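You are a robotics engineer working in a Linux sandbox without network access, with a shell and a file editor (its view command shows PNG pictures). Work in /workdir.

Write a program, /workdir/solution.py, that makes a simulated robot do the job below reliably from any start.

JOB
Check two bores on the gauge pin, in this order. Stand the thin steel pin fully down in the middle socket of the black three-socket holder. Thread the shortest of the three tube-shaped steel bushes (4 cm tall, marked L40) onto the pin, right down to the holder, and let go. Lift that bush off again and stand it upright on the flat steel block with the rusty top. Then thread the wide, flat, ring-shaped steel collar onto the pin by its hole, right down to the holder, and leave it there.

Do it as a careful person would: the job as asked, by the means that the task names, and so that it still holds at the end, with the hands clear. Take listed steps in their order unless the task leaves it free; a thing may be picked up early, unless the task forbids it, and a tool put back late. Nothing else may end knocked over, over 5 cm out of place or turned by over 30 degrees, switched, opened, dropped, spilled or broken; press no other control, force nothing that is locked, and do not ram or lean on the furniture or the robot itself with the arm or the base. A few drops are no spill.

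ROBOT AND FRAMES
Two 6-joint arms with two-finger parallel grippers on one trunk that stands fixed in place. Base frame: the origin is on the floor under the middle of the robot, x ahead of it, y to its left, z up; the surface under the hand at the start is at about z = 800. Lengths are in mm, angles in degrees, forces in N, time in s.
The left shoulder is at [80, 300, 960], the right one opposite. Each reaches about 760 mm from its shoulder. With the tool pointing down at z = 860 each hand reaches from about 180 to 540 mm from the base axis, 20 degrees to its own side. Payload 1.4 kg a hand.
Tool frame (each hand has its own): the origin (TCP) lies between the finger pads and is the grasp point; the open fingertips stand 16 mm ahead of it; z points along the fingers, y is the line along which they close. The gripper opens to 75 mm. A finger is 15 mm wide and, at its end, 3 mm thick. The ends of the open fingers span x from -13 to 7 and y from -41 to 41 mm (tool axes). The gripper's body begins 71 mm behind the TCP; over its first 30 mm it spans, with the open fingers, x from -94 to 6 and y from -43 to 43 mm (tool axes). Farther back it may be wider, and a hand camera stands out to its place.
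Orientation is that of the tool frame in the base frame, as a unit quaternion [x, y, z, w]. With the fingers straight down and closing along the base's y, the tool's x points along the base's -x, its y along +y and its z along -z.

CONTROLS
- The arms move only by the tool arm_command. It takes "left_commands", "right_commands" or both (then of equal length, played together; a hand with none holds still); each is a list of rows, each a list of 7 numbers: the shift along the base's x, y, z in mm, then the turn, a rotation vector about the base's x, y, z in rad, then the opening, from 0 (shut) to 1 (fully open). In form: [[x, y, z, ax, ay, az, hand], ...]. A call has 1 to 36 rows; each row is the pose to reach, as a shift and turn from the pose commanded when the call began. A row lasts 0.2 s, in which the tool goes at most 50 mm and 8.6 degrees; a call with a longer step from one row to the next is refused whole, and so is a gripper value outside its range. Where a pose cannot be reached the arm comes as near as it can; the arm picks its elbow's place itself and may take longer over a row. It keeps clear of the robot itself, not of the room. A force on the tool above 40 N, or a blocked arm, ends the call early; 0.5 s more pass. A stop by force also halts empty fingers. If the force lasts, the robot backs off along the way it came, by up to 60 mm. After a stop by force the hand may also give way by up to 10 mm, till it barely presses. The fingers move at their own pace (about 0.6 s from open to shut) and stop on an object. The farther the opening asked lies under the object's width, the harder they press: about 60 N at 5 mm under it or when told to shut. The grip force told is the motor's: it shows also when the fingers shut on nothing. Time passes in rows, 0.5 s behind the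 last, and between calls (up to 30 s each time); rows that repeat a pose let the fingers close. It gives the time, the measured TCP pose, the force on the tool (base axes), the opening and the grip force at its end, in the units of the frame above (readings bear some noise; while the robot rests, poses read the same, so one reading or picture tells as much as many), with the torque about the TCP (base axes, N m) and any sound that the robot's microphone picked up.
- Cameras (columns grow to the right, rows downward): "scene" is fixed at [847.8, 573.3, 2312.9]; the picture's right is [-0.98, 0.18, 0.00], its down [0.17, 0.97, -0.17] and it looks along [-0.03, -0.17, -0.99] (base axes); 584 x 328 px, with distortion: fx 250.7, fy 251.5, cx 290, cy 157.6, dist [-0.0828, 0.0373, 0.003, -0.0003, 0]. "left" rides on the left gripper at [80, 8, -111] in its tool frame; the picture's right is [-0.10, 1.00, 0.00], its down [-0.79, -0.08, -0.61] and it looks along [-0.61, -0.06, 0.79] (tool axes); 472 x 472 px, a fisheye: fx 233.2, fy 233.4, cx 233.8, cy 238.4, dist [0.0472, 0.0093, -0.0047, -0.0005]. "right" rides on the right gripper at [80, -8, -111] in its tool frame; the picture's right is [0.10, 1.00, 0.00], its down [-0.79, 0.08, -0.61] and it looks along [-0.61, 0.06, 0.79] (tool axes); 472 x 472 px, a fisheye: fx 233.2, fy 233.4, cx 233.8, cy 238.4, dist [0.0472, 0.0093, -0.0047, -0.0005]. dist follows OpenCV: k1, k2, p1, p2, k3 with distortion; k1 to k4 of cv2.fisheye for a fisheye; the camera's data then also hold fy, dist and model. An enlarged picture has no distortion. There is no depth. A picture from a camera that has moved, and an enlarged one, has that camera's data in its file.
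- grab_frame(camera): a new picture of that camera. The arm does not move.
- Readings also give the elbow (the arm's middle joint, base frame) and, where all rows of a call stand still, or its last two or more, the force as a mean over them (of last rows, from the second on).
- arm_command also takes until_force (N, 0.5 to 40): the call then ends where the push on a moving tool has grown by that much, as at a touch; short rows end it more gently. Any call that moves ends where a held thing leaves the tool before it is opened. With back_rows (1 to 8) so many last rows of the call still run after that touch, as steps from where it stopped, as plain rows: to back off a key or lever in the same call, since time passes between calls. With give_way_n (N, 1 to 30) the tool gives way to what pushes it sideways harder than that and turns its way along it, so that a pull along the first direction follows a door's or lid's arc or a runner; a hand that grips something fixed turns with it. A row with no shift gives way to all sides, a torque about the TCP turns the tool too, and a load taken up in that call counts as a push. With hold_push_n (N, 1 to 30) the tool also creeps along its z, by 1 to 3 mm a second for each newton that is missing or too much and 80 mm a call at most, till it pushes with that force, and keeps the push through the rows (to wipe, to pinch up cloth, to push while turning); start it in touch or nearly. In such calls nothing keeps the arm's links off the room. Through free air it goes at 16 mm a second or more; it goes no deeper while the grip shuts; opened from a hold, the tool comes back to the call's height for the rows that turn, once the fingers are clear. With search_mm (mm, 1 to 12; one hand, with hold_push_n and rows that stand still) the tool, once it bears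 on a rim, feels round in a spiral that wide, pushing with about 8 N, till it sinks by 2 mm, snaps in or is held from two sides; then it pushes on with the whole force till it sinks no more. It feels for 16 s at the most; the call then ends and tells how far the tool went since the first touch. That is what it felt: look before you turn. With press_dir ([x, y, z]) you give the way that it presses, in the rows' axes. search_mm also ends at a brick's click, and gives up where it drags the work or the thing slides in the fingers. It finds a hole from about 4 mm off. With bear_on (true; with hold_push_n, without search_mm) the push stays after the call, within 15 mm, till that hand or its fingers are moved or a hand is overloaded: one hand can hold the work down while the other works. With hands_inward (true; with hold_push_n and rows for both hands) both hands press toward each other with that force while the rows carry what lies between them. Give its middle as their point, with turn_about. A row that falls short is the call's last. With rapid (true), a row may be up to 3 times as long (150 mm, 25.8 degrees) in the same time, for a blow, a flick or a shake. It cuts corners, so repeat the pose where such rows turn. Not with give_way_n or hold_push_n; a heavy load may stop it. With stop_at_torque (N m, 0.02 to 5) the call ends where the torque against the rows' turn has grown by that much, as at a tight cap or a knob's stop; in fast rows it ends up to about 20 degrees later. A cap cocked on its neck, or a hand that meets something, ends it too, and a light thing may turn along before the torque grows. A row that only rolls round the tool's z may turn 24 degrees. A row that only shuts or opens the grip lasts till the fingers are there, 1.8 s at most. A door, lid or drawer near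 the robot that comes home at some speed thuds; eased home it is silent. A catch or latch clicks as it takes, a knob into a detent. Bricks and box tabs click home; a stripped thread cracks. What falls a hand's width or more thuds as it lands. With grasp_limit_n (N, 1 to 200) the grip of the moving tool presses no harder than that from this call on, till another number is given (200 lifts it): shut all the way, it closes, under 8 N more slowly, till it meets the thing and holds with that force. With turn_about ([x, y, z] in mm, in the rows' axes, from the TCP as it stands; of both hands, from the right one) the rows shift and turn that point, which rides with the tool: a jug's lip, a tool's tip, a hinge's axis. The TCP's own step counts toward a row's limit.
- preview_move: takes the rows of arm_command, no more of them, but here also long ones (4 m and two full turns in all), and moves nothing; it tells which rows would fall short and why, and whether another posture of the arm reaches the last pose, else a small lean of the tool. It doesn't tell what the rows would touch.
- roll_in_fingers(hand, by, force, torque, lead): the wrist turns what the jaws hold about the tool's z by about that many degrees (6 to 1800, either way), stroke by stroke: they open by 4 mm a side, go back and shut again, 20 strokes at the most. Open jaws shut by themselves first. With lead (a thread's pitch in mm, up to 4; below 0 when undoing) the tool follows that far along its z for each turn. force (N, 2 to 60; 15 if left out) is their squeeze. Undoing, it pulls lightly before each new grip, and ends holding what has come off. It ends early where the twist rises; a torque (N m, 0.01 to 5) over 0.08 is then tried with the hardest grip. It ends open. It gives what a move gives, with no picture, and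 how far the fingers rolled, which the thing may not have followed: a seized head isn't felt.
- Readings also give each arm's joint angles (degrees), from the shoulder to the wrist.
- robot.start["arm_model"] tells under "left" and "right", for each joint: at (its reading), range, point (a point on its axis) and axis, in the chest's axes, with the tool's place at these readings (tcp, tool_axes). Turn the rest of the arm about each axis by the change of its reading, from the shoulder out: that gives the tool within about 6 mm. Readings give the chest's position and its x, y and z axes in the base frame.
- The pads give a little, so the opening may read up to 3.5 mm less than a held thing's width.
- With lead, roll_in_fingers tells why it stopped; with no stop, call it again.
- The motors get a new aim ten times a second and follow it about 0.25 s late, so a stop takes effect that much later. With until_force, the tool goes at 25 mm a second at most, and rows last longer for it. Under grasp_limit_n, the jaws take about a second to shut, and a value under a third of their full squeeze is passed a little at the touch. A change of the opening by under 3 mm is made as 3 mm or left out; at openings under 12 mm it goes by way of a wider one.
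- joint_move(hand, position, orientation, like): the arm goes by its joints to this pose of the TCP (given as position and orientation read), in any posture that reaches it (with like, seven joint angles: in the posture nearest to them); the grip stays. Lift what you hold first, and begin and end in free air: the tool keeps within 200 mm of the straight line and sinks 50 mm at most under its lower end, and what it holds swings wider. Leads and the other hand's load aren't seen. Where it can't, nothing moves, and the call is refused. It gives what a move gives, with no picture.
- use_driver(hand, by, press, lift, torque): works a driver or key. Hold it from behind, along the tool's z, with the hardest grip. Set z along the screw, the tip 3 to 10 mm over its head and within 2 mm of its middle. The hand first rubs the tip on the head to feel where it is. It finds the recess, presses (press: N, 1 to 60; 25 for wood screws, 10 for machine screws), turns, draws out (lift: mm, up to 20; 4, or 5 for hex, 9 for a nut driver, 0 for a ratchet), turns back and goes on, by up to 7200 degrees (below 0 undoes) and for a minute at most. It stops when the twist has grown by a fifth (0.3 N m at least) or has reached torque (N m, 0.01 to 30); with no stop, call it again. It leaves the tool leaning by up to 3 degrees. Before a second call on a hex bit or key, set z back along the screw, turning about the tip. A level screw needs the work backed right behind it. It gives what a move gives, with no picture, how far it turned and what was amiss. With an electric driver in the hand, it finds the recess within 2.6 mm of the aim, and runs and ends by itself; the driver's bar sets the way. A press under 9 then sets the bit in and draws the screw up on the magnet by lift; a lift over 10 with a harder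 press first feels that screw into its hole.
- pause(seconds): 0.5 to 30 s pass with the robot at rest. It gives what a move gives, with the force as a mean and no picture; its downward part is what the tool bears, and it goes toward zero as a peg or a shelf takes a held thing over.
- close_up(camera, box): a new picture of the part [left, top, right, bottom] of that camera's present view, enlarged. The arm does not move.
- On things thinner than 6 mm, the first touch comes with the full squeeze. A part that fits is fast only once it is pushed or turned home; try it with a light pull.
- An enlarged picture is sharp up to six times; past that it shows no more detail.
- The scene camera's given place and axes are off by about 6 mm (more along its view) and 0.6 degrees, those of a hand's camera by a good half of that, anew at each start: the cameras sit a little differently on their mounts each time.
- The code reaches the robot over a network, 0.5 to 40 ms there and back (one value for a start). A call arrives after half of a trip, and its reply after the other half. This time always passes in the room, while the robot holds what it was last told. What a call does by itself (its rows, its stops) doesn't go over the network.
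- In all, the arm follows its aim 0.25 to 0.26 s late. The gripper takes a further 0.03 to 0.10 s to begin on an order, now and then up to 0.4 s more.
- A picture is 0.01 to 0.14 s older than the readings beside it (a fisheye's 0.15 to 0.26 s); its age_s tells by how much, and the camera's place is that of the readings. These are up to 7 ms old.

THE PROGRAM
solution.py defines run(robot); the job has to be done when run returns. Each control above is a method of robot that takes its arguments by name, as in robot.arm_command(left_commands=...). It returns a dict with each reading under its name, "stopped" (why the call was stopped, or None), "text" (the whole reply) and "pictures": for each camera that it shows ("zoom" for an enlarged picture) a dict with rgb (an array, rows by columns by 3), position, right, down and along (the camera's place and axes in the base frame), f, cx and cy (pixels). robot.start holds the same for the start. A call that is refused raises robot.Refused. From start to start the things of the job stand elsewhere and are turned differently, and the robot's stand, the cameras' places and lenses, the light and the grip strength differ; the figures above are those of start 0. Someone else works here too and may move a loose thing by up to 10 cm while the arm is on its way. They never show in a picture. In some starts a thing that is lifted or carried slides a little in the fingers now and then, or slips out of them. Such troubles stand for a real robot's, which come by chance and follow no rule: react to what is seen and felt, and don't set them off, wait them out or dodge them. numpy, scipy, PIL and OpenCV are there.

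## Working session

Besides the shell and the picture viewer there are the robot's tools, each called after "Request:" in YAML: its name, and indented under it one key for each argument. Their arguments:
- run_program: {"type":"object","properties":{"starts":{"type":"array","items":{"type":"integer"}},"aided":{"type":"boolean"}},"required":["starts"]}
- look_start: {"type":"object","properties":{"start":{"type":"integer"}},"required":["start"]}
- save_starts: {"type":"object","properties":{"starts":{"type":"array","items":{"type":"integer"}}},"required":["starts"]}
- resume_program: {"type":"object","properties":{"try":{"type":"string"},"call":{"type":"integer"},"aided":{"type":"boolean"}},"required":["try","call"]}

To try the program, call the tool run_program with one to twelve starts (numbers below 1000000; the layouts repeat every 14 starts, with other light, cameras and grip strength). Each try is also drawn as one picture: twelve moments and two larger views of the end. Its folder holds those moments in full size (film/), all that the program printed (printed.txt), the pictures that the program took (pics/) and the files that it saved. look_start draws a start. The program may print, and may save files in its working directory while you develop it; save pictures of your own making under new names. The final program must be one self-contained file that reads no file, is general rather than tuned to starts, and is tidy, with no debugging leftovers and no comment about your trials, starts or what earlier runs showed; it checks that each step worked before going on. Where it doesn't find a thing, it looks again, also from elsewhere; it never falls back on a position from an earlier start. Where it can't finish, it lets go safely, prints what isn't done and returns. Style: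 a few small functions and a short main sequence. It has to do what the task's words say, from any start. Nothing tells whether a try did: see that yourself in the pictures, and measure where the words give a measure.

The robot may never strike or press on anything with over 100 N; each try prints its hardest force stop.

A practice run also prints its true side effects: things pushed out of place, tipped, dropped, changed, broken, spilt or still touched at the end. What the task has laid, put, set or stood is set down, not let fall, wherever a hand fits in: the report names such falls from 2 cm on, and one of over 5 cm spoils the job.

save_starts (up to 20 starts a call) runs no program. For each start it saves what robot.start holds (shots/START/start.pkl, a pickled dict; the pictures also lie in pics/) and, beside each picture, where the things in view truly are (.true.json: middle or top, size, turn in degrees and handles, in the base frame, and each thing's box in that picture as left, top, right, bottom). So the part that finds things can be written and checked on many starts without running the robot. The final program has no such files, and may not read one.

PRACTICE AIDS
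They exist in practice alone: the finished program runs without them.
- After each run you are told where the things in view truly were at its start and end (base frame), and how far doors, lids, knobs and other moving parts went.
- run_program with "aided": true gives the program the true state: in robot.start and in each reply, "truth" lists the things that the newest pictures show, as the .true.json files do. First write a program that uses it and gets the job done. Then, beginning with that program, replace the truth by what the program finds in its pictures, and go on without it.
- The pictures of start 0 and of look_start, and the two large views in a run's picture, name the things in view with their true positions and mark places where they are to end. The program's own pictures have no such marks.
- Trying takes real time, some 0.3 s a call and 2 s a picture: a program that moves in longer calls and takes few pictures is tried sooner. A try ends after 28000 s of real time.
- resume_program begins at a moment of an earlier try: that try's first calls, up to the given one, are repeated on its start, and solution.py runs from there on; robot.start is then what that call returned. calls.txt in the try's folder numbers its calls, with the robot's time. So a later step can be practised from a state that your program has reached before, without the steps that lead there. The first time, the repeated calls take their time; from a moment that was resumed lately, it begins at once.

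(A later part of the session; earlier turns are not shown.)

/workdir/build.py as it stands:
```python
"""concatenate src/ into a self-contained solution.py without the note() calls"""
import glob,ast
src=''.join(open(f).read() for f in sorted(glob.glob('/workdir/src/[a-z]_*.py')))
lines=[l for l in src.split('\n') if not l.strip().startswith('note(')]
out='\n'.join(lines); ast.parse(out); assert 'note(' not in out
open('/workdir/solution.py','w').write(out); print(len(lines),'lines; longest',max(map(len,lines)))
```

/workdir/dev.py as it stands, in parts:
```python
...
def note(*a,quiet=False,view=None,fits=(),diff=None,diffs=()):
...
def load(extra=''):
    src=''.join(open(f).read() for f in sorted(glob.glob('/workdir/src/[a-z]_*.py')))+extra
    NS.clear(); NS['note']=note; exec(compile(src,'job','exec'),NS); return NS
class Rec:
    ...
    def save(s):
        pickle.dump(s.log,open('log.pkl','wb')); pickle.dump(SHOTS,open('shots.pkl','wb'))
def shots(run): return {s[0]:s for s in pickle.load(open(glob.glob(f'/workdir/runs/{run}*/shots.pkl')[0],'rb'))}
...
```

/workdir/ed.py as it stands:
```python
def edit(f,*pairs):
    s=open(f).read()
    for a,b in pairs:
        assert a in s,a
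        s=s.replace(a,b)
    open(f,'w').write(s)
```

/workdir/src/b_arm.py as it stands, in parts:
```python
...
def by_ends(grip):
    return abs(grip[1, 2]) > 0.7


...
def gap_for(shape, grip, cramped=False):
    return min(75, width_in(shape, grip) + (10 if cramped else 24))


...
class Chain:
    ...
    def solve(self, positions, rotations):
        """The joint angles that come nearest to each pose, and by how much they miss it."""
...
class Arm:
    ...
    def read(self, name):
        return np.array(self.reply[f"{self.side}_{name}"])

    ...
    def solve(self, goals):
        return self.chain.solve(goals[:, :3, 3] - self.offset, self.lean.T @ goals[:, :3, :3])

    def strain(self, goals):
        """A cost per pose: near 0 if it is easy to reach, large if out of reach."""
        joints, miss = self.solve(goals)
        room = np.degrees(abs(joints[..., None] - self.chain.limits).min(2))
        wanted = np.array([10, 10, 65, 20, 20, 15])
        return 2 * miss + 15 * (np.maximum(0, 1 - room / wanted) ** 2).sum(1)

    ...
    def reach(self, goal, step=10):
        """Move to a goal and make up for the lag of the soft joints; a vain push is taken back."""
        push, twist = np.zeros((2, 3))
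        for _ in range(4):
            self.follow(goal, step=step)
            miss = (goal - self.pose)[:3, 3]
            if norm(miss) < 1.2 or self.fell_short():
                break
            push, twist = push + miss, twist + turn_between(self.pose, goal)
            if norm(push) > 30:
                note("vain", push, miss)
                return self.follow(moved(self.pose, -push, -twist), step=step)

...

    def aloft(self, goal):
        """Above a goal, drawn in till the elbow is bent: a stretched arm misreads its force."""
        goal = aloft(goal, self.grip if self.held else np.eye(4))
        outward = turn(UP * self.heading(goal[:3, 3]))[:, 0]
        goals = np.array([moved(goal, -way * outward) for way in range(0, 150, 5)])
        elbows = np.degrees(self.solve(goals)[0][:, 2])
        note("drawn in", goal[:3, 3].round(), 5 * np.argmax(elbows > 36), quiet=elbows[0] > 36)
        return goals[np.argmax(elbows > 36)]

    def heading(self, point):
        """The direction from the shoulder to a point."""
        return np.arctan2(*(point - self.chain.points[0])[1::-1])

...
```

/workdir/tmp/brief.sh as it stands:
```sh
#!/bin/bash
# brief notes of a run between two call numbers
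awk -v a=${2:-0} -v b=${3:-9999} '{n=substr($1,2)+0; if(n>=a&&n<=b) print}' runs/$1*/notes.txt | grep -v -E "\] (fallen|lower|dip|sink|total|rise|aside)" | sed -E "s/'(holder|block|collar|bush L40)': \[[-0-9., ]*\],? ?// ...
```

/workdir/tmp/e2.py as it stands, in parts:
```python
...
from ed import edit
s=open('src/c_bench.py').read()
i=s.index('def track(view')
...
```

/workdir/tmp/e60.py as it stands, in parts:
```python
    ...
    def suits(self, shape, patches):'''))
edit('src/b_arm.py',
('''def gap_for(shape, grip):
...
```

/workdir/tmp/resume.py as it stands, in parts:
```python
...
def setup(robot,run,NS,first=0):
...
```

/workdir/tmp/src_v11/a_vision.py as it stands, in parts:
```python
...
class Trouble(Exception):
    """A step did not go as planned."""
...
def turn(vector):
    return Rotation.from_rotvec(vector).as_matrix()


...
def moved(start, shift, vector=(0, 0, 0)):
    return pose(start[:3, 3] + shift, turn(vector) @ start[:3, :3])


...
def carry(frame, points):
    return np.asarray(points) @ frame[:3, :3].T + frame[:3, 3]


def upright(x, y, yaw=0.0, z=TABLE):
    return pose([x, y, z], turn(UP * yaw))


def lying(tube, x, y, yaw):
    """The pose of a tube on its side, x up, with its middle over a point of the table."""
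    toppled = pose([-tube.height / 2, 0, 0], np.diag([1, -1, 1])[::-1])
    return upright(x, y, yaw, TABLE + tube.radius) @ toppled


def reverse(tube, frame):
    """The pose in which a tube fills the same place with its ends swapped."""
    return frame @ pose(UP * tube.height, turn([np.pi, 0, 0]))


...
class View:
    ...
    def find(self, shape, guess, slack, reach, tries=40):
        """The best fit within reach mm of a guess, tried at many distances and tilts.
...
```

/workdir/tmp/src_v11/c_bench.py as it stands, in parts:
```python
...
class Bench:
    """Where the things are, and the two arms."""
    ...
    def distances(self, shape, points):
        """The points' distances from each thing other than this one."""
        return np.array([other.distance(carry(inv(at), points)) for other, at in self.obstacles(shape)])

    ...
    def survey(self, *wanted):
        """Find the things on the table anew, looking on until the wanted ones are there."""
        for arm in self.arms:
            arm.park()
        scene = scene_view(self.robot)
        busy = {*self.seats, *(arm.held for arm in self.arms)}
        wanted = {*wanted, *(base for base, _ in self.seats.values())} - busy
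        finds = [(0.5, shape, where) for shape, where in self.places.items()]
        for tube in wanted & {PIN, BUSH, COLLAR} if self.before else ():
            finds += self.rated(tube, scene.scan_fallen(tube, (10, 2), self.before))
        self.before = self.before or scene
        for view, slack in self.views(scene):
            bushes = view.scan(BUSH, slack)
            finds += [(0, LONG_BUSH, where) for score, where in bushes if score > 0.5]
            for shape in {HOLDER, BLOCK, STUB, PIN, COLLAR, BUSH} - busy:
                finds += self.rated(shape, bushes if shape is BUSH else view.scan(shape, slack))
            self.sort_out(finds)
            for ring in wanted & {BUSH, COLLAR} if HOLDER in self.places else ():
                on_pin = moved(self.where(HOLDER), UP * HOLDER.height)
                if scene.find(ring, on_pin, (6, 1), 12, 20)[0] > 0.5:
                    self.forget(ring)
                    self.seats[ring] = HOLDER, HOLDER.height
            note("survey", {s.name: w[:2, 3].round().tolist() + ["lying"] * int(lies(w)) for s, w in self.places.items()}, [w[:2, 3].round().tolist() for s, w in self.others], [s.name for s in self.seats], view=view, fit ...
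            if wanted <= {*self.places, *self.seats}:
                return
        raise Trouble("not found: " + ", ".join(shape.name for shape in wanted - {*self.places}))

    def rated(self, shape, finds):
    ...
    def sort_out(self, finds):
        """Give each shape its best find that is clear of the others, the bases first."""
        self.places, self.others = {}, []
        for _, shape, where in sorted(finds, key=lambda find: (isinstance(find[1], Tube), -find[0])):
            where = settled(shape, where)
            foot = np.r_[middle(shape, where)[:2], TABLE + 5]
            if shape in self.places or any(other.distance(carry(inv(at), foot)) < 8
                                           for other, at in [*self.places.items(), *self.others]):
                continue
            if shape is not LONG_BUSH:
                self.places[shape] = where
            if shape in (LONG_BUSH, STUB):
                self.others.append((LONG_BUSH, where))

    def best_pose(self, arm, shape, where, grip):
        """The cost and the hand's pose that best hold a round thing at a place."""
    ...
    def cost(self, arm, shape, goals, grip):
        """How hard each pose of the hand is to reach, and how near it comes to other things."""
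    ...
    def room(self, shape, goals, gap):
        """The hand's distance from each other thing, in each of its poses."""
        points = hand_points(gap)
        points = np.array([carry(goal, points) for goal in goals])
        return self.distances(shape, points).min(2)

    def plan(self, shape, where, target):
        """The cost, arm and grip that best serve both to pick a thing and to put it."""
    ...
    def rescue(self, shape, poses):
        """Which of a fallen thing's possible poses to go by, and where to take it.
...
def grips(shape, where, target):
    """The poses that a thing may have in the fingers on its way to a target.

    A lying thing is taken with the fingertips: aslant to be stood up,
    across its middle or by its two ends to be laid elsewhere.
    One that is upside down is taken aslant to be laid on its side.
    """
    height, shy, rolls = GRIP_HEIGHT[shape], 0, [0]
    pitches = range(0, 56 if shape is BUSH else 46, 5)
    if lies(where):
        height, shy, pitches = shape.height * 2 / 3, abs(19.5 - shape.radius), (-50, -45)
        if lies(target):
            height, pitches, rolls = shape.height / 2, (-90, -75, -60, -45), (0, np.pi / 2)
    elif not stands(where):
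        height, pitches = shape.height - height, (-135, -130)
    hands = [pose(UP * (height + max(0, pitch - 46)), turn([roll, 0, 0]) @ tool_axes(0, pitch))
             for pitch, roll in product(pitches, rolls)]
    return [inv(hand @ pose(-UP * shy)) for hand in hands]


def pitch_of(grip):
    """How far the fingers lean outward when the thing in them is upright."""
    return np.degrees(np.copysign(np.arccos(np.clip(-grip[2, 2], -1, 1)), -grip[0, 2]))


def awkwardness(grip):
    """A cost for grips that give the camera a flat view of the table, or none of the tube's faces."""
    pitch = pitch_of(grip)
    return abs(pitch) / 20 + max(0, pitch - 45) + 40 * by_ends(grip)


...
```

```bash
cd /workdir; python - <<'E'
from ed import edit
edit('src/b_arm.py',
('''    def aloft(self, goal):
        """Above a goal, drawn in till the elbow is bent: a stretched arm misreads its force."""
        goal = aloft(goal, self.grip if self.held else np.eye(4))
        outward = turn(UP * self.heading(goal[:3, 3]))[:, 0]
        goals = np.array([moved(goal, -way * outward) for way in range(0, 150, 5)])
        elbows = np.degrees(self.solve(goals)[0][:, 2])
        note("drawn in", goal[:3, 3].round(), 5 * np.argmax(elbows > 36), quiet=elbows[0] > 36)
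        return goals[np.argmax(elbows > 36)]
''','''    def drawn_in(self, goal, bend):
        """A goal brought nearer till the elbow is bent so far: a stretched arm misreads its force."""
        outward = turn(UP * self.heading(goal[:3, 3]))[:, 0]
        goals = np.array([moved(goal, -way * outward) for way in range(0, 150, 3)])
        bent = self.solve(goals)[0][:, 2] > np.radians(bend)
        note("drawn in", goal[:3, 3].round(), bend, 3 * np.argmax(bent), quiet=bent[0])
        return goals[np.argmax(bent)]

    def aloft(self, goal):
        return self.drawn_in(aloft(goal, self.grip if self.held else np.eye(4)), 36)
'''),
('''        push, twist = np.zeros((2, 3))
        for _ in range(4):
''','''        goal, (push, twist) = self.drawn_in(goal, 28), np.zeros((2, 3))
        for _ in range(4):
'''))
edit('src/c_bench.py',
('''        """Find the things on the table anew, looking on until the wanted ones are there."""''',
 '''        """Find the things on the table anew, looking on until the wanted ones are plain to see."""'''),
('''            self.sort_out(finds)
''','''            faint = self.sort_out(finds)
'''),
('''            if wanted <= {*self.places, *self.seats}:
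                return
        raise Trouble("not found: " + ", ".join(shape.name for shape in wanted - {*self.places}))
''','''            missing = wanted - {*self.places, *self.seats}
            if not missing and not wanted & faint:
                return
        if missing:
            raise Trouble("not found: " + ", ".join(shape.name for shape in missing))
'''),
('''        """Give each shape its best find that is clear of the others, the bases first."""
        self.places, self.others = {}, []
        for _, shape, where in sorted(finds, key=lambda find: (isinstance(find[1], Tube), -find[0])):
''','''        """Give each shape its best find that is clear of the others, the bases first.

        Returns the shapes for which that find is a faint one.
        """
        self.places, self.others, ratings = {}, [], {}
        for rating, shape, where in sorted(finds, key=lambda find: (isinstance(find[1], Tube), -find[0])):
'''),
('''                self.places[shape] = where
            if shape in (LONG_BUSH, STUB):
                self.others.append((LONG_BUSH, where))
''','''                self.places[shape], ratings[shape] = where, rating
            if shape in (LONG_BUSH, STUB):
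                self.others.append((LONG_BUSH, where))
        return {shape for shape in ratings if ratings[shape] < 0.41}
'''))
E
sed -n 36,100p src/c_bench.py | cut -c1-150; cp tmp/wrapper.py solution.py
```

```text
    def views(self, scene):
        """The fixed camera's view, then the free hands' views from place after place."""
        yield scene, (10, 2)
        for arm in (arm for arm in self.arms if not arm.held):
            for x, y in ((380, 240), (450, 220), (450, 50), (380, 30)):
                arm.travel(pose([x, y * arm.sign, 980], tool_axes(-10 * arm.sign, 20)))
                yield arm.view([(BLOCK, upright(x + 20, y * arm.sign))], 100), (15, 4)
            arm.park()

    def survey(self, *wanted):
        """Find the things on the table anew, looking on until the wanted ones are plain to see."""
        for arm in self.arms:
            arm.park()
        scene = scene_view(self.robot)
        busy = {*self.seats, *(arm.held for arm in self.arms)}
        wanted = {*wanted, *(base for base, _ in self.seats.values())} - busy
        finds = [(0.5, shape, where) for shape, where in self.places.items()]
        for tube in wanted & {PIN, BUSH, COLLAR} if self.before else ():
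            finds += self.rated(tube, scene.scan_fallen(tube, (10, 2), self.before))
        self.before = self.before or scene
        for view, slack in self.views(scene):
            bushes = view.scan(BUSH, slack)
            finds += [(0, LONG_BUSH, where) for score, where in bushes if score > 0.5]
            for shape in {HOLDER, BLOCK, STUB, PIN, COLLAR, BUSH} - busy:
                finds += self.rated(shape, bushes if shape is BUSH else view.scan(shape, slack))
            faint = self.sort_out(finds)
            for ring in wanted & {BUSH, COLLAR} if HOLDER in self.places else ():
                on_pin = moved(self.where(HOLDER), UP * HOLDER.height)
                if scene.find(ring, on_pin, (6, 1), 12, 20)[0] > 0.5:
                    self.forget(ring)
                    self.seats[ring] = HOLDER, HOLDER.height
            note("survey", {s.name: w[:2, 3].round().tolist() + ["lying"] * int(lies(w)) for s, w in self.places.items()}, [w[:2, 3].round().tolist() 
            missing = wanted - {*self.places, *self.seats}
            if not missing and not wanted & faint:
                return
        if missing:
            raise Trouble("not found: " + ", ".join(shape.name for shape in missing))

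    def rated(self, shape, finds):
        """The finds worth trying, rated down where they are far off or have proved wrong."""
        for score, where in finds:
            doubt = 0.15 * sum(other is shape and abs(abs(at[2, 2]) - abs(where[2, 2])) < 0.2
                               and apart(at, where) < 35 for other, at in self.misses)
            if score > max(0.5, 0.4 + doubt):
                yield score - doubt - norm(where[:2, 3]) / 4000, shape, where

    def sort_out(self, finds):
        """Give each shape its best find that is clear of the others, the bases first.

        Returns the shapes for which that find is a faint one.
        """
        self.places, self.others, ratings = {}, [], {}
        for rating, shape, where in sorted(finds, key=lambda find: (isinstance(find[1], Tube), -find[0])):
            where = settled(shape, where)
            foot = np.r_[middle(shape, where)[:2], TABLE + 5]
            if shape in self.places or any(other.distance(carry(inv(at), foot)) < 8
                                           for other, at in [*self.places.items(), *self.others]):
                continue
            if shape is not LONG_BUSH:
                self.places[shape], ratings[shape] = where, rating
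            if shape in (LONG_BUSH, STUB):
                self.others.append((LONG_BUSH, where))
        return {shape for shape in ratings if ratings[shape] < 0.41}
```

Request:
run_program:
  starts: [406,121,125]

```text
start 406: the program ran to its end; ended at 433 s after 287 calls; force stops 0; side effects: none; picture: runs/058_start406/film.png
truly, at the start (base frame, mm): gauge pin middle [478.0, 142.0, 830.0], turned 94.0 degrees; middle pin socket top [430.0, 118.0, 806.0], turned -90.0 degrees; steel bush middle [485.0, 2.0, 820.0], turned -141.0 degrees; front middle pallet nest top [1473.0, 865.0, 820.0], turned -90.0 degrees; flat steel block middle [573.0, 157.0, 817.0], turned 96.0 degrees; steel collar middle [339.0, -143.0, 811.0], turned 75.0 degrees; pin holder middle [430.0, 118.0, 815.0], turned -90.0 degrees; field meter on key middle [599.0, -355.0, 841.0], slid to -0.0 (shut 0.0, open 2.0); flanged stub middle [615.0, 288.0, 822.0], turned -90.0 degrees; steel bush middle [615.0, -187.0, 830.0], turned -84.0 degrees; field meter middle [650.0, -317.0, 821.0], turned -90.0 degrees; steel bush middle [650.0, -107.0, 825.0], turned -92.0 degrees; wire brush middle [740.0, -202.0, 820.0], turned -88.0 degrees; tare key middle [703.0, 106.0, 850.0], slid to -0.0 (shut 0.0, open 2.0); demagnetiser switch middle [789.0, -344.0, 836.0], turned to -22.0 degrees (shut -22.0, open 22.0); height gauge middle [590.0, -670.0, 1047.0], turned -90.0 degrees
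truly, at the end (base frame, mm): gauge pin middle [414.0, 125.0, 836.0], turned 68.0 degrees; middle pin socket top [415.0, 125.0, 806.0], turned -89.0 degrees; steel bush middle [571.0, 156.0, 855.0], turned -120.0 degrees; front middle pallet nest top [1473.0, 865.0, 820.0], turned -90.0 degrees; flat steel block middle [573.0, 157.0, 817.0], turned 96.0 degrees; steel collar middle [415.0, 123.0, 841.0], turned 50.0 degrees; pin holder middle [415.0, 125.0, 815.0], turned -89.0 degrees; field meter on key middle [599.0, -355.0, 841.0], slid to -0.0 (shut 0.0, open 2.0); gauge zero button middle [531.0, -652.0, 1093.0], slid to -0.0 (shut 0.0, open 4.0); flanged stub middle [615.0, 288.0, 822.0], turned -90.0 degrees; gauge on button middle [531.0, -688.0, 1093.0], slid to -0.0 (shut 0.0, open 4.0); gauge probe middle [565.0, -670.0, 1055.0], slid to 0.0 (shut 0.0, open 105.0)
truly, parts that move: field meter on key slides from 0 (shut) to 2 (open) mm: -0 at the start, -0 to -0 on the way, -0 at the end; tare key slides from 0 (shut) to 2 (open) mm: -0 at the start, -0 to -0 on the way, -0 at the end; demagnetiser switch turns from -22 (shut) to 22 (open) degrees: -22 at the start, -22 to -22 on the way, -22 at the end; gauge probe slides from 0 (shut) to 105 (open) mm: 0 at the start, 0 to 0 on the way, 0 at the end; gauge zero button slides from 0 (shut) to 4 (open) mm: -0 at the start, -0 to -0 on the way, -0 at the end; gauge on button slides from 0 (shut) to 4 (open) mm: -0 at the start, -0 to -0 on the way, -0 at the end
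Trouble: the left arm was stopped: stopped in row 11 (left hand): the held thing left the tool; the commanded pose is now the measured one
Done.
523 287

start 121: the program ran to its end; ended at 820 s after 276 calls; force stops 0; side effects: bush tipped; bush was dropped, not set down; picture: runs/058_start121/film.png
truly, at the start (base frame, mm): gauge pin middle [453.0, 156.0, 830.0], turned -3.0 degrees; middle pin socket top [419.0, 70.0, 806.0], turned -90.0 degrees; steel bush middle [516.0, -88.0, 820.0], turned 50.0 degrees; front middle pallet nest top [1523.0, 915.0, 820.0], turned -90.0 degrees; flat steel block middle [569.0, 71.0, 817.0], turned 85.0 degrees; steel collar middle [429.0, -204.0, 811.0], turned -91.0 degrees; field meter on key middle [588.0, -403.0, 841.0], slid to -0.0 (shut 0.0, open 2.0); steel bush middle [604.0, -235.0, 830.0], turned -84.0 degrees; flanged stub middle [604.0, 240.0, 822.0], turned -90.0 degrees; pin holder middle [419.0, 70.0, 815.0], turned -90.0 degrees; field meter middle [639.0, -365.0, 821.0], turned -90.0 degrees; steel bush middle [639.0, -155.0, 825.0], turned -92.0 degrees; wire brush middle [729.0, -250.0, 820.0], turned -88.0 degrees; tare key middle [692.0, 58.0, 850.0], slid to -0.0 (shut 0.0, open 2.0); height gauge middle [640.0, -620.0, 1047.0], turned -90.0 degrees; grease tin middle [729.0, -55.0, 817.0], turned -90.0 degrees
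truly, at the end (base frame, mm): gauge pin middle [410.0, 75.0, 836.0], turned -35.0 degrees; middle pin socket top [410.0, 75.0, 806.0], turned -90.0 degrees; steel bush middle [520.0, 8.0, 820.0], turned 21.0 degrees; front middle pallet nest top [1523.0, 915.0, 820.0], turned -90.0 degrees; flat steel block middle [569.0, 71.0, 817.0], turned 85.0 degrees; steel collar middle [429.0, -204.0, 811.0], turned -91.0 degrees; field meter on key middle [588.0, -403.0, 841.0], slid to -0.0 (shut 0.0, open 2.0); pin holder middle [410.0, 75.0, 815.0], turned -90.0 degrees; steel bush middle [604.0, -235.0, 830.0], turned -84.0 degrees; field meter middle [639.0, -365.0, 821.0], turned -90.0 degrees; flanged stub middle [604.0, 240.0, 822.0], turned -90.0 degrees
truly, parts that move: field meter on key slides from 0 (shut) to 2 (open) mm: -0 at the start, -0 to -0 on the way, -0 at the end; tare key slides from 0 (shut) to 2 (open) mm: -0 at the start, -0 to -0 on the way, -0 at the end; gauge probe slides from 0 (shut) to 105 (open) mm: 0 at the start, 0 to 0 on the way, 0 at the end; demagnetiser switch turns from -22 (shut) to 22 (open) degrees: -22 at the start, -22 to -22 on the way, -22 at the end
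Trouble: the right arm was stopped: stopped in row 6 (right hand): the held thing left the tool; the commanded pose is now the measured one
Trouble: no hand gets at the bush L40
Trouble: no hand gets at the bush L40
Trouble: no hand gets at the bush L40
Trouble: no hand gets at the bush L40
Trouble: no hand gets at the bush L40
Trouble: no hand gets at the bush L40
Trouble: no hand gets at the bush L40
Trouble: no hand gets at the bush L40
Trouble: no hand gets at the bush L40
Not done: thread the L40 bush onto the pin; stand that bush on the block; thread the collar onto the pin
1186 276

start 125: the program ran to its end; ended at 406 s after 269 calls; force stops 0; side effects: none; picture: runs/058_start125/film.png
truly, at the start (base frame, mm): gauge pin middle [495.0, 127.0, 830.0], turned -130.0 degrees; middle pin socket top [430.0, 73.0, 806.0], turned -90.0 degrees; steel bush middle [497.0, -87.0, 820.0], turned -17.0 degrees; front middle pallet nest top [1473.0, 865.0, 820.0], turned -90.0 degrees; flat steel block middle [607.0, -7.0, 817.0], turned 132.0 degrees; steel collar middle [469.0, -168.0, 811.0], turned -24.0 degrees; field meter on key middle [599.0, -400.0, 841.0], slid to -0.0 (shut 0.0, open 2.0); flanged stub middle [615.0, 243.0, 822.0], turned -90.0 degrees; steel bush middle [615.0, -232.0, 830.0], turned -84.0 degrees; pin holder middle [430.0, 73.0, 815.0], turned -90.0 degrees; field meter middle [650.0, -362.0, 821.0], turned -90.0 degrees; steel bush middle [650.0, -152.0, 825.0], turned -92.0 degrees; wire brush middle [740.0, -247.0, 820.0], turned -88.0 degrees; tare key middle [703.0, 61.0, 850.0], slid to -0.0 (shut 0.0, open 2.0); demagnetiser switch middle [789.0, -344.0, 836.0], turned to -22.0 degrees (shut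 -22.0, open 22.0); height gauge middle [590.0, -670.0, 1047.0], turned -90.0 degrees
truly, at the end (base frame, mm): gauge pin middle [419.0, 79.0, 836.0], turned -138.0 degrees; middle pin socket top [419.0, 79.0, 806.0], turned -91.0 degrees; steel bush middle [610.0, -7.0, 855.0], turned -22.0 degrees; front middle pallet nest top [1473.0, 865.0, 820.0], turned -90.0 degrees; flat steel block middle [607.0, -7.0, 817.0], turned 132.0 degrees; steel collar middle [420.0, 78.0, 841.0], turned 34.0 degrees; field meter on key middle [599.0, -400.0, 841.0], slid to -0.0 (shut 0.0, open 2.0); pin holder middle [419.0, 79.0, 815.0], turned -91.0 degrees; flanged stub middle [615.0, 243.0, 822.0], turned -90.0 degrees; steel bush middle [615.0, -232.0, 830.0], turned -84.0 degrees; gauge on button middle [531.0, -688.0, 1093.0], slid to -0.0 (shut 0.0, open 4.0); gauge probe middle [565.0, -670.0, 1055.0], slid to 0.0 (shut 0.0, open 105.0); field meter middle [650.0, -362.0, 821.0], turned -90.0 degrees
truly, parts that move: field meter on key slides from 0 (shut) to 2 (open) mm: -0 at the start, -0 to -0 on the way, -0 at the end; tare key slides from 0 (shut) to 2 (open) mm: -0 at the start, -0 to -0 on the way, -0 at the end; demagnetiser switch turns from -22 (shut) to 22 (open) degrees: -22 at the start, -22 to -22 on the way, -22 at the end; gauge probe slides from 0 (shut) to 105 (open) mm: 0 at the start, 0 to 0 on the way, 0 at the end; gauge on button slides from 0 (shut) to 4 (open) mm: -0 at the start, -0 to -0 on the way, -0 at the end
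Trouble: the pin is not where it seemed to be
Done.
501 269
```

```bash
cd /workdir; awk '{n=substr($1,2)+0; if(n>=95&&n<=190) print}' runs/058_start121/notes.txt | grep -v "\] \(look\|total\|sink\|dip\|drag\)" | cut -c1-220 | head -40; tmp/brief.sh 058_start406 0 30;  tmp/brief.sh 058_start125 0 45 | grep -v look; ls runs/058_start121/v*.jpg | tail -22 | tr '\n' ' '
```

```text
[96 151s] grasp error [-2.18  0.81 -3.98]
[99 154s] grasp error [-0.11  1.41 -0.33]
[100 154s] lengths [0.92 0.77 0.74]
[101 155s] width 38.9
[103 158s] grip 0.85 d[-0.6  1.3  0.1] r[ 0.2 -0.1 -0. ]
[104 161s] TROUBLE the right arm was stopped: stopped in row 6 (right hand): the held thing left the tool; the commanded pose is now the measured one
[118 175s] fallen [(np.float64(0.83), [522.0, 8.0], np.float64(0.0)), (np.float64(0.84), [522.0, 8.0], np.float64(0.0))]
[118 175s] survey {'holder': [415.0, 77.0], 'block': [572.0, 69.0], 'bush L40': [529.0, -10.0, 'lying'], 'collar': [431.0, -203.0], "stub's flange": [589.0, 237.0]} [[589.0, 237.0], [638.0, -160.0], [602.0, -242.0]] ['pi
[118 175s] drawn in [522.   8. 920.] 36 114
[118 175s] drawn in [507.  -1. 918.] 36 57
[121 198s] round right 0 30 3.00 0.59 [1.84 9.29] d[-3.7  6.9  2.4] r[ 2.7  2.2 -3.1]
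[123 205s] plan bush L40 left 215.84 pitch -90.00 [433. 235. 820.] True
[123 205s] TROUBLE no hand gets at the bush L40
[137 245s] fallen [(np.float64(0.83), [522.0, 8.0], np.float64(0.0)), (np.float64(0.83), [522.0, 8.0], np.float64(0.0))]
[137 245s] survey {'holder': [415.0, 77.0], 'block': [572.0, 69.0], 'bush L40': [529.0, -10.0, 'lying'], 'collar': [430.0, -204.0], "stub's flange": [589.0, 237.0]} [[589.0, 237.0], [638.0, -161.0], [605.0, -236.0]] ['pi
[137 245s] drawn in [522.   8. 920.] 36 114
[137 245s] drawn in [507.  -1. 918.] 36 57
[140 272s] round right 0 30 3.00 0.59 [1.79 9.97] d[-3.1  6.2  2.5] r[ 4.5 -3.1 -3.1]
[142 279s] plan bush L40 left 216.05 pitch -90.00 [433. 235. 820.] True
[142 279s] TROUBLE no hand gets at the bush L40
[155 318s] fallen [(np.float64(0.83), [522.0, 8.0], np.float64(0.0)), (np.float64(0.83), [522.0, 8.0], np.float64(0.0))]
[155 318s] survey {'holder': [415.0, 77.0], 'block': [572.0, 69.0], 'bush L40': [529.0, -10.0, 'lying'], 'collar': [431.0, -203.0], "stub's flange": [589.0, 237.0]} [[589.0, 237.0], [638.0, -161.0], [604.0, -237.0]] ['pi
[155 318s] drawn in [522.   8. 920.] 36 114
[155 318s] drawn in [507.  -1. 918.] 36 57
[158 344s] round right 0 30 3.00 0.60 [1.75 9.81] d[-3.4  6.5  2.3] r[ 4.4 -2.3 -3.1]
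[160 351s] plan bush L40 left 216.01 pitch -90.00 [433. 235. 820.] True
[160 351s] TROUBLE no hand gets at the bush L40
[173 390s] fallen [(np.float64(0.83), [522.0, 8.0], np.float64(0.0)), (np.float64(0.83), [522.0, 8.0], np.float64(0.0))]
[173 390s] survey {'holder': [416.0, 77.0], 'block': [572.0, 69.0], 'bush L40': [529.0, -10.0, 'lying'], 'collar': [431.0, -203.0], "stub's flange": [589.0, 237.0]} [[589.0, 237.0], [638.0, -161.0], [602.0, -242.0]] ['pi
[173 390s] drawn in [522.   8. 920.] 36 114
[173 390s] drawn in [507.  -1. 918.] 36 57
[176 416s] round right 0 30 3.00 0.60 [1.82 9.71] d[-3.1  6.9  2.5] r[ 3.1  1.3 -3. ]
[178 423s] plan bush L40 left 216.10 pitch -90.00 [433. 235. 820.] True
[178 423s] TROUBLE no hand gets at the bush L40
[190 461s] fallen [(np.float64(0.83), [522.0, 8.0], np.float64(0.0)), (np.float64(0.83), [522.0, 8.0], np.float64(0.0))]
[190 461s] survey {'holder': [415.0, 77.0], 'block': [572.0, 69.0], 'bush L40': [529.0, -10.0, 'lying'], 'collar': [431.0, -203.0], "stub's flange": [589.0, 237.0]} [[589.0, 237.0], [638.0, -161.0], [602.0, -242.0]] ['pi
[190 461s] drawn in [522.   8. 920.] 36 114
[190 461s] drawn in [507.  -1. 918.] 36 57
[16 13s] survey {'pin': [688.0, 101.0]}
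[19 30s] survey {'pin': [498.0, 121.0]}
[19 30s] plan pin left 3.44 pitch 20.00 [436. 107. 806.] False
[22 48s] spot pin 0.84 d[-14. 11. 2.] r[-1.4 -2.9 -6.2]
[27 54s] look [0.82] d[-0.1 0.3 2.4] r[-0. -0.4 3.1]
[30 57s] look [0.79] d[-0.5 0.1 -0.8] r[ 0.1 -0. 0. ]
[30 57s] grasp error [ 0.67 -0.51 1.41]
[14 13s] survey {'pin': [312.0, 413.0]}
[14 13s] plan pin left 1.42 pitch 0.00 [421. 66. 806.] False
[17 32s] spot pin 0.32 d[ 62.5 -27.5 11.3] r[ 3. -0.3 0.4]
[17 32s] TROUBLE the pin is not where it seemed to be
[29 43s] survey {}
[32 60s] survey {'pin': [506.0, 117.0], }
[32 60s] plan pin left 2.52 pitch 25.00 [435. 67. 806.] False
[35 79s] spot pin 0.67 d[-2.7 3.3 2.6] r[ 0.1 -2.9 -2. ]
[43 88s] grasp error [-0.21 0.14 -0.48]
[44 89s] width 16.0
runs/058_start121/v096.jpg runs/058_start121/v099.jpg runs/058_start121/v100.jpg runs/058_start121/v103.jpg runs/058_start121/v118.jpg runs/058_start121/v121.jpg runs/058_start121/v137.jpg runs/058_start121/v140.jpg runs/058_start121/v155.jpg runs/058_start121/v158.jpg runs/058_start121/v173.jpg runs/058_start121/v176.jpg runs/058_start121/v190.jpg runs/058_start121/v193.jpg runs/058_start121/v208.jpg runs/058_start121/v211.jpg runs/058_start121/v226.jpg runs/058_start121/v229.jpg runs/058_start121/v244.jpg runs/058_start121/v247.jpg runs/058_start121/v262.jpg runs/058_start121/v265.jpg 
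```

```bash
cd /workdir; python - <<'E'
from PIL import Image
a=Image.open('runs/058_start121/v118.jpg'); b=Image.open('runs/058_start121/v121.jpg')
print(a.size,b.size)
h=520; a=a.resize((int(a.width*h/a.height),h)); b=b.resize((h,h))
W=Image.new('RGB',(a.width+h,h)); W.paste(a,(0,0)); W.paste(b,(a.width,0)); W.save('tmp/a.png')
E
```

```text
(876, 491) (472, 472)
```

View /workdir/tmp/a.png

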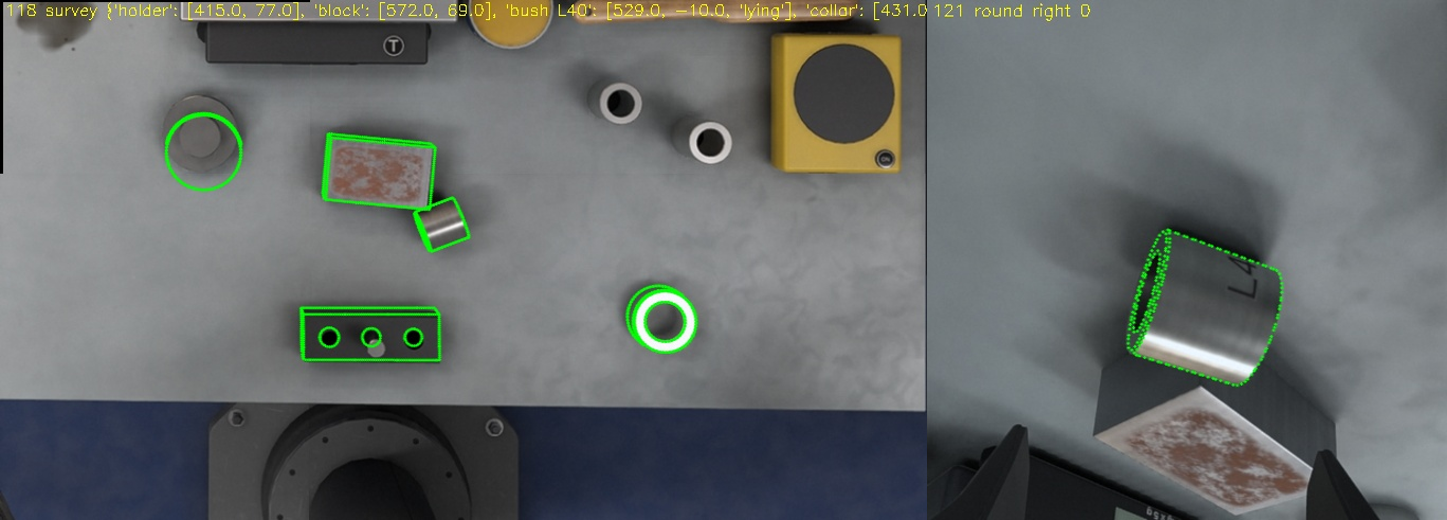

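```bash
cd /workdir; cat > tmp/t71.py <<'E'
import pickle,numpy as np,glob,re,sys,os
sys.path.insert(0,'/workdir')
import dev
NS=dev.load(); NS['note']=lambda *a,**k:None; globals().update({k:v for k,v in NS.items() if not k.startswith('__')})
log=pickle.load(open('runs/058_start121/log.pkl','rb'))
class R: start=log[0][2]
b=Bench(R)
s=dev.shots('058_start121')[118]
b.places={dev.shape(n):w for n,w in s[5]}; b.seats[PIN]=(HOLDER,6)
b.others=[(LONG_BUSH,upright(*p)) for p in [[589.0, 237.0], [638.0, -160.0], [602.0, -242.0]]]
b.vacant={PIN:upright(453,156),BUSH:upright(516,-88)}
w0=b.places[BUSH]; w=reverse(BUSH,w0); b.places[BUSH]=w
if __name__=='__main__':
  print(w.round(2))
  for arm in b.arms:
    for g in grips(BUSH,w,lying(BUSH,430,250,0)):
        goal=(w@inv(g))[None]
        above=np.array([aloft(goal[0],g)])
        body=OPEN_HAND[OPEN_HAND[:,2]<-20]
        print(arm.side,'pitch %.0f'%pitch_of(g),'ends',by_ends(g),'z',goal[0,:3,2].round(2),'x',goal[0,:3,0].round(2),'strain',arm.strain(np.vstack([goal,above])).round(),'low %.0f'%(carry(goal[0],body)[:,2].min()-TABLE),'room',b.room(BUSH,goal,gap_for(BUSH,g)).min().round(),b.room(BUSH,goal,gap_for(BUSH,g,True)).min().round(),'cost %.0f'%b.cost(arm,BUSH,goal,g)[0])
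E
python tmp/t71.py
```

```text
[[  0.    -0.93   0.36 514.45]
 [  0.    -0.36  -0.93  26.91]
 [  1.     0.     0.   820.  ]
 [  0.     0.     0.     1.  ]]
left pitch -90 ends False z [-0.  0. -1.] x [ 0.36 -0.93 -0.  ] strain [177. 210.] low 43 room -12.0 -6.0 cost 479
left pitch -90 ends True z [-0. -0. -1.] x [ 0.93  0.36 -0.  ] strain [ 58. 171.] low 43 room 21.0 21.0 cost 171
left pitch -75 ends False z [-0.09  0.24 -0.97] x [ 0.35 -0.9  -0.26] strain [235. 273.] low 41 room -12.0 -6.0 cost 520
left pitch -90 ends True z [-0.24 -0.09 -0.97] x [ 0.9   0.35 -0.26] strain [134. 172.] low 41 room 22.0 20.0 cost 172
left pitch -60 ends False z [-0.18  0.47 -0.87] x [ 0.31 -0.81 -0.5 ] strain [293. 310.] low 37 room -12.0 -6.0 cost 568
left pitch -90 ends True z [-0.47 -0.18 -0.87] x [ 0.81  0.31 -0.5 ] strain [205. 204.] low 37 room 15.0 13.0 cost 205
left pitch -45 ends False z [-0.26  0.66 -0.71] x [ 0.26 -0.66 -0.71] strain [346. 364.] low 17 room -11.0 -6.0 cost 622
left pitch -90 ends True z [-0.66 -0.26 -0.71] x [ 0.66  0.26 -0.71] strain [261. 255.] low 17 room 8.0 7.0 cost 264
right pitch -90 ends False z [-0.  0. -1.] x [ 0.36 -0.93 -0.  ] strain [65. 95.] low 43 room -12.0 -6.0 cost 365
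right pitch -90 ends True z [-0. -0. -1.] x [ 0.93  0.36 -0.  ] strain [538. 551.] low 43 room 21.0 21.0 cost 552
right pitch -75 ends False z [-0.09  0.24 -0.97] x [ 0.35 -0.9  -0.26] strain [72. 71.] low 41 room -12.0 -6.0 cost 318
right pitch -90 ends True z [-0.24 -0.09 -0.97] x [ 0.9   0.35 -0.26] strain [586. 604.] low 41 room 22.0 20.0 cost 604
right pitch -60 ends False z [-0.18  0.47 -0.87] x [ 0.31 -0.81 -0.5 ] strain [55. 84.] low 37 room -12.0 -6.0 cost 342
right pitch -90 ends True z [-0.47 -0.18 -0.87] x [ 0.81  0.31 -0.5 ] strain [610. 636.] low 37 room 15.0 13.0 cost 636
right pitch -45 ends False z [-0.26  0.66 -0.71] x [ 0.26 -0.66 -0.71] strain [23. 74.] low 17 room -11.0 -6.0 cost 332
right pitch -90 ends True z [-0.66 -0.26 -0.71] x [ 0.66  0.26 -0.71] strain [639. 652.] low 17 room 8.0 7.0 cost 655
```

```bash
cd /workdir; python - <<'E'
from ed import edit
edit('src/c_bench.py',
('''            height, pitches, rolls = shape.height / 2, (-90, -75, -60, -45), (0, np.pi / 2)
''','''            height, pitches, rolls = shape.height / 2, (-90, -75, -60, -45), np.radians([0, 90, 180, 270])
'''))
E
cat tmp/resume.py; cat > tmp/t72.py <<'E'
exec(open('/workdir/tmp/t71.py').read().split("if __name__")[0])
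import time
t=time.time(); where,target=b.rescue(BUSH,[w]); c,arm,g=b.plan(BUSH,where,target)
print(time.time()-t,c,arm.side,pitch_of(g),by_ends(g),(where@inv(g)).round(2),target.round(2))
E
python tmp/t72.py; sed -n 100,108p runs/058_start121/calls.txt
```

```text
"""helpers to go on from a moment of an earlier try"""
import pickle,glob,sys,time,numpy as np
sys.path.insert(0,'/workdir')
import dev
def setup(robot,run,NS,first=0):
    log=pickle.load(open(glob.glob(f'/workdir/runs/{run}*/log.pkl')[0],'rb'))
    R=dev.Rec(robot); R.start=log[0][2]; R.log[0]=log[0]
    idx=[i for i,l in enumerate(log) if l[1].get('camera')=='scene' and i>=first]
    class Old:
        start=R.start
        def close_up(s,**k): return log[idx.pop(0)][2]
    bench=NS['Bench'](R); bench.before=NS['scene_view'](Old())
    for l in log[1:]:
        if l[1].get('camera')=='scene': R.log.append(l)
        elif len(R.log)>1: break
    for arm in bench.arms: arm.rest(); arm.jaws(75); arm.rest(); arm.calibrate()
    return R,bench
62.7199809551239 91.77445161360997 right 90.00000000000001 True [[ -0.81  -0.36   0.47 521.43]
 [ -0.31   0.93   0.18   8.17]
 [ -0.5    0.    -0.87 820.43]
 [  0.     0.     0.     1.  ]] [[   0.     -0.87   -0.5   455.  ]
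 [   0.      0.5    -0.87 -297.68]
 [   1.      0.      0.    820.  ]
 [   0.      0.      0.      1.  ]]
100 154.1 s close_up
101 155.4 s arm_command
102 158.1 s arm_command
103 158.2 s close_up
104 161.3 s arm_command
105 162.3 s pause
106 163.3 s pause
107 164.3 s arm_command
108 165.3 s pause
```

```bash
cd /workdir; python - <<'E'
from ed import edit
edit('src/c_bench.py',
('''    return abs(pitch) / 20 + max(0, pitch - 45) + 40 * by_ends(grip)
''','''    return abs(pitch) / 20 + (pitch - 45) * (45 < pitch < 70) + 40 * by_ends(grip)
'''))
E
python tmp/t72.py; cat > solution.py <<'E'
import sys; sys.path.insert(0,'/workdir'); sys.path.insert(0,'/workdir/tmp')
import dev,time,resume,numpy as np
NS=dev.load()
def run(robot):
    R,b=resume.setup(robot,'058_start121',NS,60); t=time.time(); before=b.before
    b.seats[NS['PIN']]=(NS['HOLDER'],6); b.vacant={NS['PIN']:NS['upright'](453,156),NS['BUSH']:NS['upright'](516,-88)}
    b.misses=[(NS['BUSH'],NS['upright'](*p)) for p in [(638,-160),(602,-242)]]*4
    def act(b,*a):
        b.before=before; NS['transfer'](b,*a)
    try:
        print(NS['persist'](b,act,*NS['STEPS'][1][1:])); NS['persist'](b,NS['finish'])
    finally: R.save(); print(round(time.time()-t),dev.STATE['n'])
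E
sed -n 106,114p runs/058_start121/calls.txt; grep -n survey runs/058_start121/notes.txt | cut -c1-30 | head -4
```

```text
66.04780602455139 46.774451613609955 right 90.00000000000001 True [[ -0.81  -0.36   0.47 521.43]
 [ -0.31   0.93   0.18   8.17]
 [ -0.5    0.    -0.87 820.43]
 [  0.     0.     0.     1.  ]] [[   0.     -0.87   -0.5   455.  ]
 [   0.      0.5    -0.87 -297.68]
 [   1.      0.      0.    820.  ]
 [   0.      0.      0.      1.  ]]
106 163.3 s pause
107 164.3 s arm_command
108 165.3 s pause
109 166.6 s arm_command
110 167.6 s arm_command
111 168.7 s arm_command
112 169.7 s pause
113 173.9 s arm_command
114 175.0 s pause
1:[14 13s] survey {'holder': [
2:[17 30s] survey {'holder': [
55:[84 120s] survey {'holder':
68:[118 175s] survey {'holder'
```

Request:
resume_program:
  try: "058_start121"
  call: 114

```text
start 121: the program ran to its end; ended at 476 s after 173 calls; force stops 0; side effects: none; picture: runs/059_start121/film.png
truly, at the start (base frame, mm): gauge pin middle [453.0, 156.0, 830.0], turned -3.0 degrees; middle pin socket top [419.0, 70.0, 806.0], turned -90.0 degrees; steel bush middle [516.0, -88.0, 820.0], turned 50.0 degrees; front middle pallet nest top [1523.0, 915.0, 820.0], turned -90.0 degrees; flat steel block middle [569.0, 71.0, 817.0], turned 85.0 degrees; steel collar middle [429.0, -204.0, 811.0], turned -91.0 degrees; field meter on key middle [588.0, -403.0, 841.0], slid to -0.0 (shut 0.0, open 2.0); steel bush middle [604.0, -235.0, 830.0], turned -84.0 degrees; flanged stub middle [604.0, 240.0, 822.0], turned -90.0 degrees; pin holder middle [419.0, 70.0, 815.0], turned -90.0 degrees; field meter middle [639.0, -365.0, 821.0], turned -90.0 degrees; steel bush middle [639.0, -155.0, 825.0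], turned -92.0 degrees; wire brush middle [729.0, -250.0, 820.0], turned -88.0 degrees; tare key middle [692.0, 58.0, 850.0], slid to -0.0 (shut 0.0, open 2.0); height gauge middle [640.0, -620.0, 1047.0], turned -90.0 degrees; grease tin middle [729.0, -55.0, 817.0], turned -90.0 degrees
truly, at the end (base frame, mm): gauge pin middle [410.0, 75.0, 836.0], turned -35.0 degrees; middle pin socket top [410.0, 75.0, 806.0], turned -90.0 degrees; steel bush middle [412.0, 75.0, 850.0], turned 123.0 degrees; front middle pallet nest top [1523.0, 915.0, 820.0], turned -90.0 degrees; flat steel block middle [569.0, 71.0, 817.0], turned 85.0 degrees; steel collar middle [429.0, -204.0, 811.0], turned -91.0 degrees; field meter on key middle [588.0, -403.0, 841.0], slid to -0.0 (shut 0.0, open 2.0); pin holder middle [410.0, 75.0, 815.0], turned -90.0 degrees; steel bush middle [604.0, -235.0, 830.0], turned -84.0 degrees; flanged stub middle [604.0, 240.0, 822.0], turned -90.0 degrees; field meter middle [639.0, -365.0, 821.0], turned -90.0 degrees
truly, parts that move: field meter on key slides from 0 (shut) to 2 (open) mm: -0 at the start, -0 to -0 on the way, -0 at the end; tare key slides from 0 (shut) to 2 (open) mm: -0 at the start, -0 to -0 on the way, -0 at the end; gauge probe slides from 0 (shut) to 105 (open) mm: 0 at the start, 0 to 0 on the way, 0 at the end; demagnetiser switch turns from -22 (shut) to 22 (open) degrees: -22 at the start, -22 to -22 on the way, -22 at the end; gauge lever turns from 0 (shut) to 70 (open) degrees: 0 at the start, 0 to 0 on the way, 0 at the end
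True
360 173
```

```bash
cd /workdir; cat > tmp/t73.py <<'E'
exec(open('/workdir/tmp/t71.py').read().split("if __name__")[0])
rng=np.random.default_rng(1)
b.places.pop(BUSH)
for shape in (BUSH,PIN):
  bad=[];n=0;near=0
  while n<150:
    x,y,yaw=rng.uniform(380,640),rng.uniform(-200,230),rng.uniform(0,2*np.pi)
    w=lying(shape,x,y,yaw)
    pts=carry(w,np.vstack([arc(shape.radius,z)[::4,:3] for z in np.linspace(0,shape.height,8)]))
    d=b.distances(shape,pts).min()
    if d<0 or (d>4 and rng.random()>0.06): continue
    n+=1; near+=d<4
    poses=[w] if shape is BUSH else [w,reverse(shape,w)]
    c=min(b.best_pose(arm,shape,p,g)[0]+awkwardness(g) for p in poses for arm in b.arms for g in grips(shape,p,w))
    if c>90: bad.append((round(x),round(y),round(np.degrees(yaw)),round(d),round(c)))
  print(shape.name,n,'touching',near,'bad',len(bad),bad)
E
time OMP_NUM_THREADS=1 python tmp/t73.py
```

```text
bush L40 150 touching 95 bad 22 [(596, -173, 297, 3, 160), (638, 112, 312, 3, 127), (607, 173, 166, 3, 134), (602, -135, 37, 1, 106), (634, 47, 43, 5, 225), (622, 135, 151, 3, 160), (628, 56, 247, 1, 168), (610, -126, 212, 4, 142), (573, -11, 25, 2, 150), (634, 54, 144, 6, 108), (628, 37, 55, 1, 154), (637, 66, 224, 6, 219), (635, 193, 0, 0, 126), (635, 33, 40, 7, 216), (635, 107, 326, 2, 150), (515, 82, 318, 0, 114), (628, 186, 193, 3, 110), (608, 182, 183, 1, 116), (607, -122, 97, 3, 106), (591, -170, 219, 3, 108), (640, -105, 207, 9, 191), (627, 30, 101, 4, 148)]
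pin 150 touching 92 bad 18 [(625, 36, 295, 3, 237), (455, 119, 255, 2, 120), (609, 185, 168, 1, 140), (456, 97, 290, 1, 127), (631, 40, 21, 0, 173), (567, -15, 297, 4, 102), (638, 195, 175, 0, 120), (619, 137, 268, 3, 106), (446, 4, 264, 1, 104), (623, 67, 287, 2, 270), (628, 103, 237, 1, 236), (627, 96, 57, 1, 241), (640, -191, 2, 3, 165), (575, -11, 132, 2, 150), (584, -199, 73, 2, 221), (629, 172, 85, 11, 116), (457, 85, 109, 3, 96), (552, 6, 184, 1, 155)]
real	4m22.757s
user	4m19.508s
sys	0m0.173s
```

```bash
cd /workdir; python build.py; cp -r src tmp/src_v12; cp solution.py tmp/final_060.py; python -m pyflakes solution.py 2>&1 | head; grep -n "open(\|pickle\|truth\|note" solution.py
```

```text
1275 lines; longest 109
python3.13: No module named pyflakes
```

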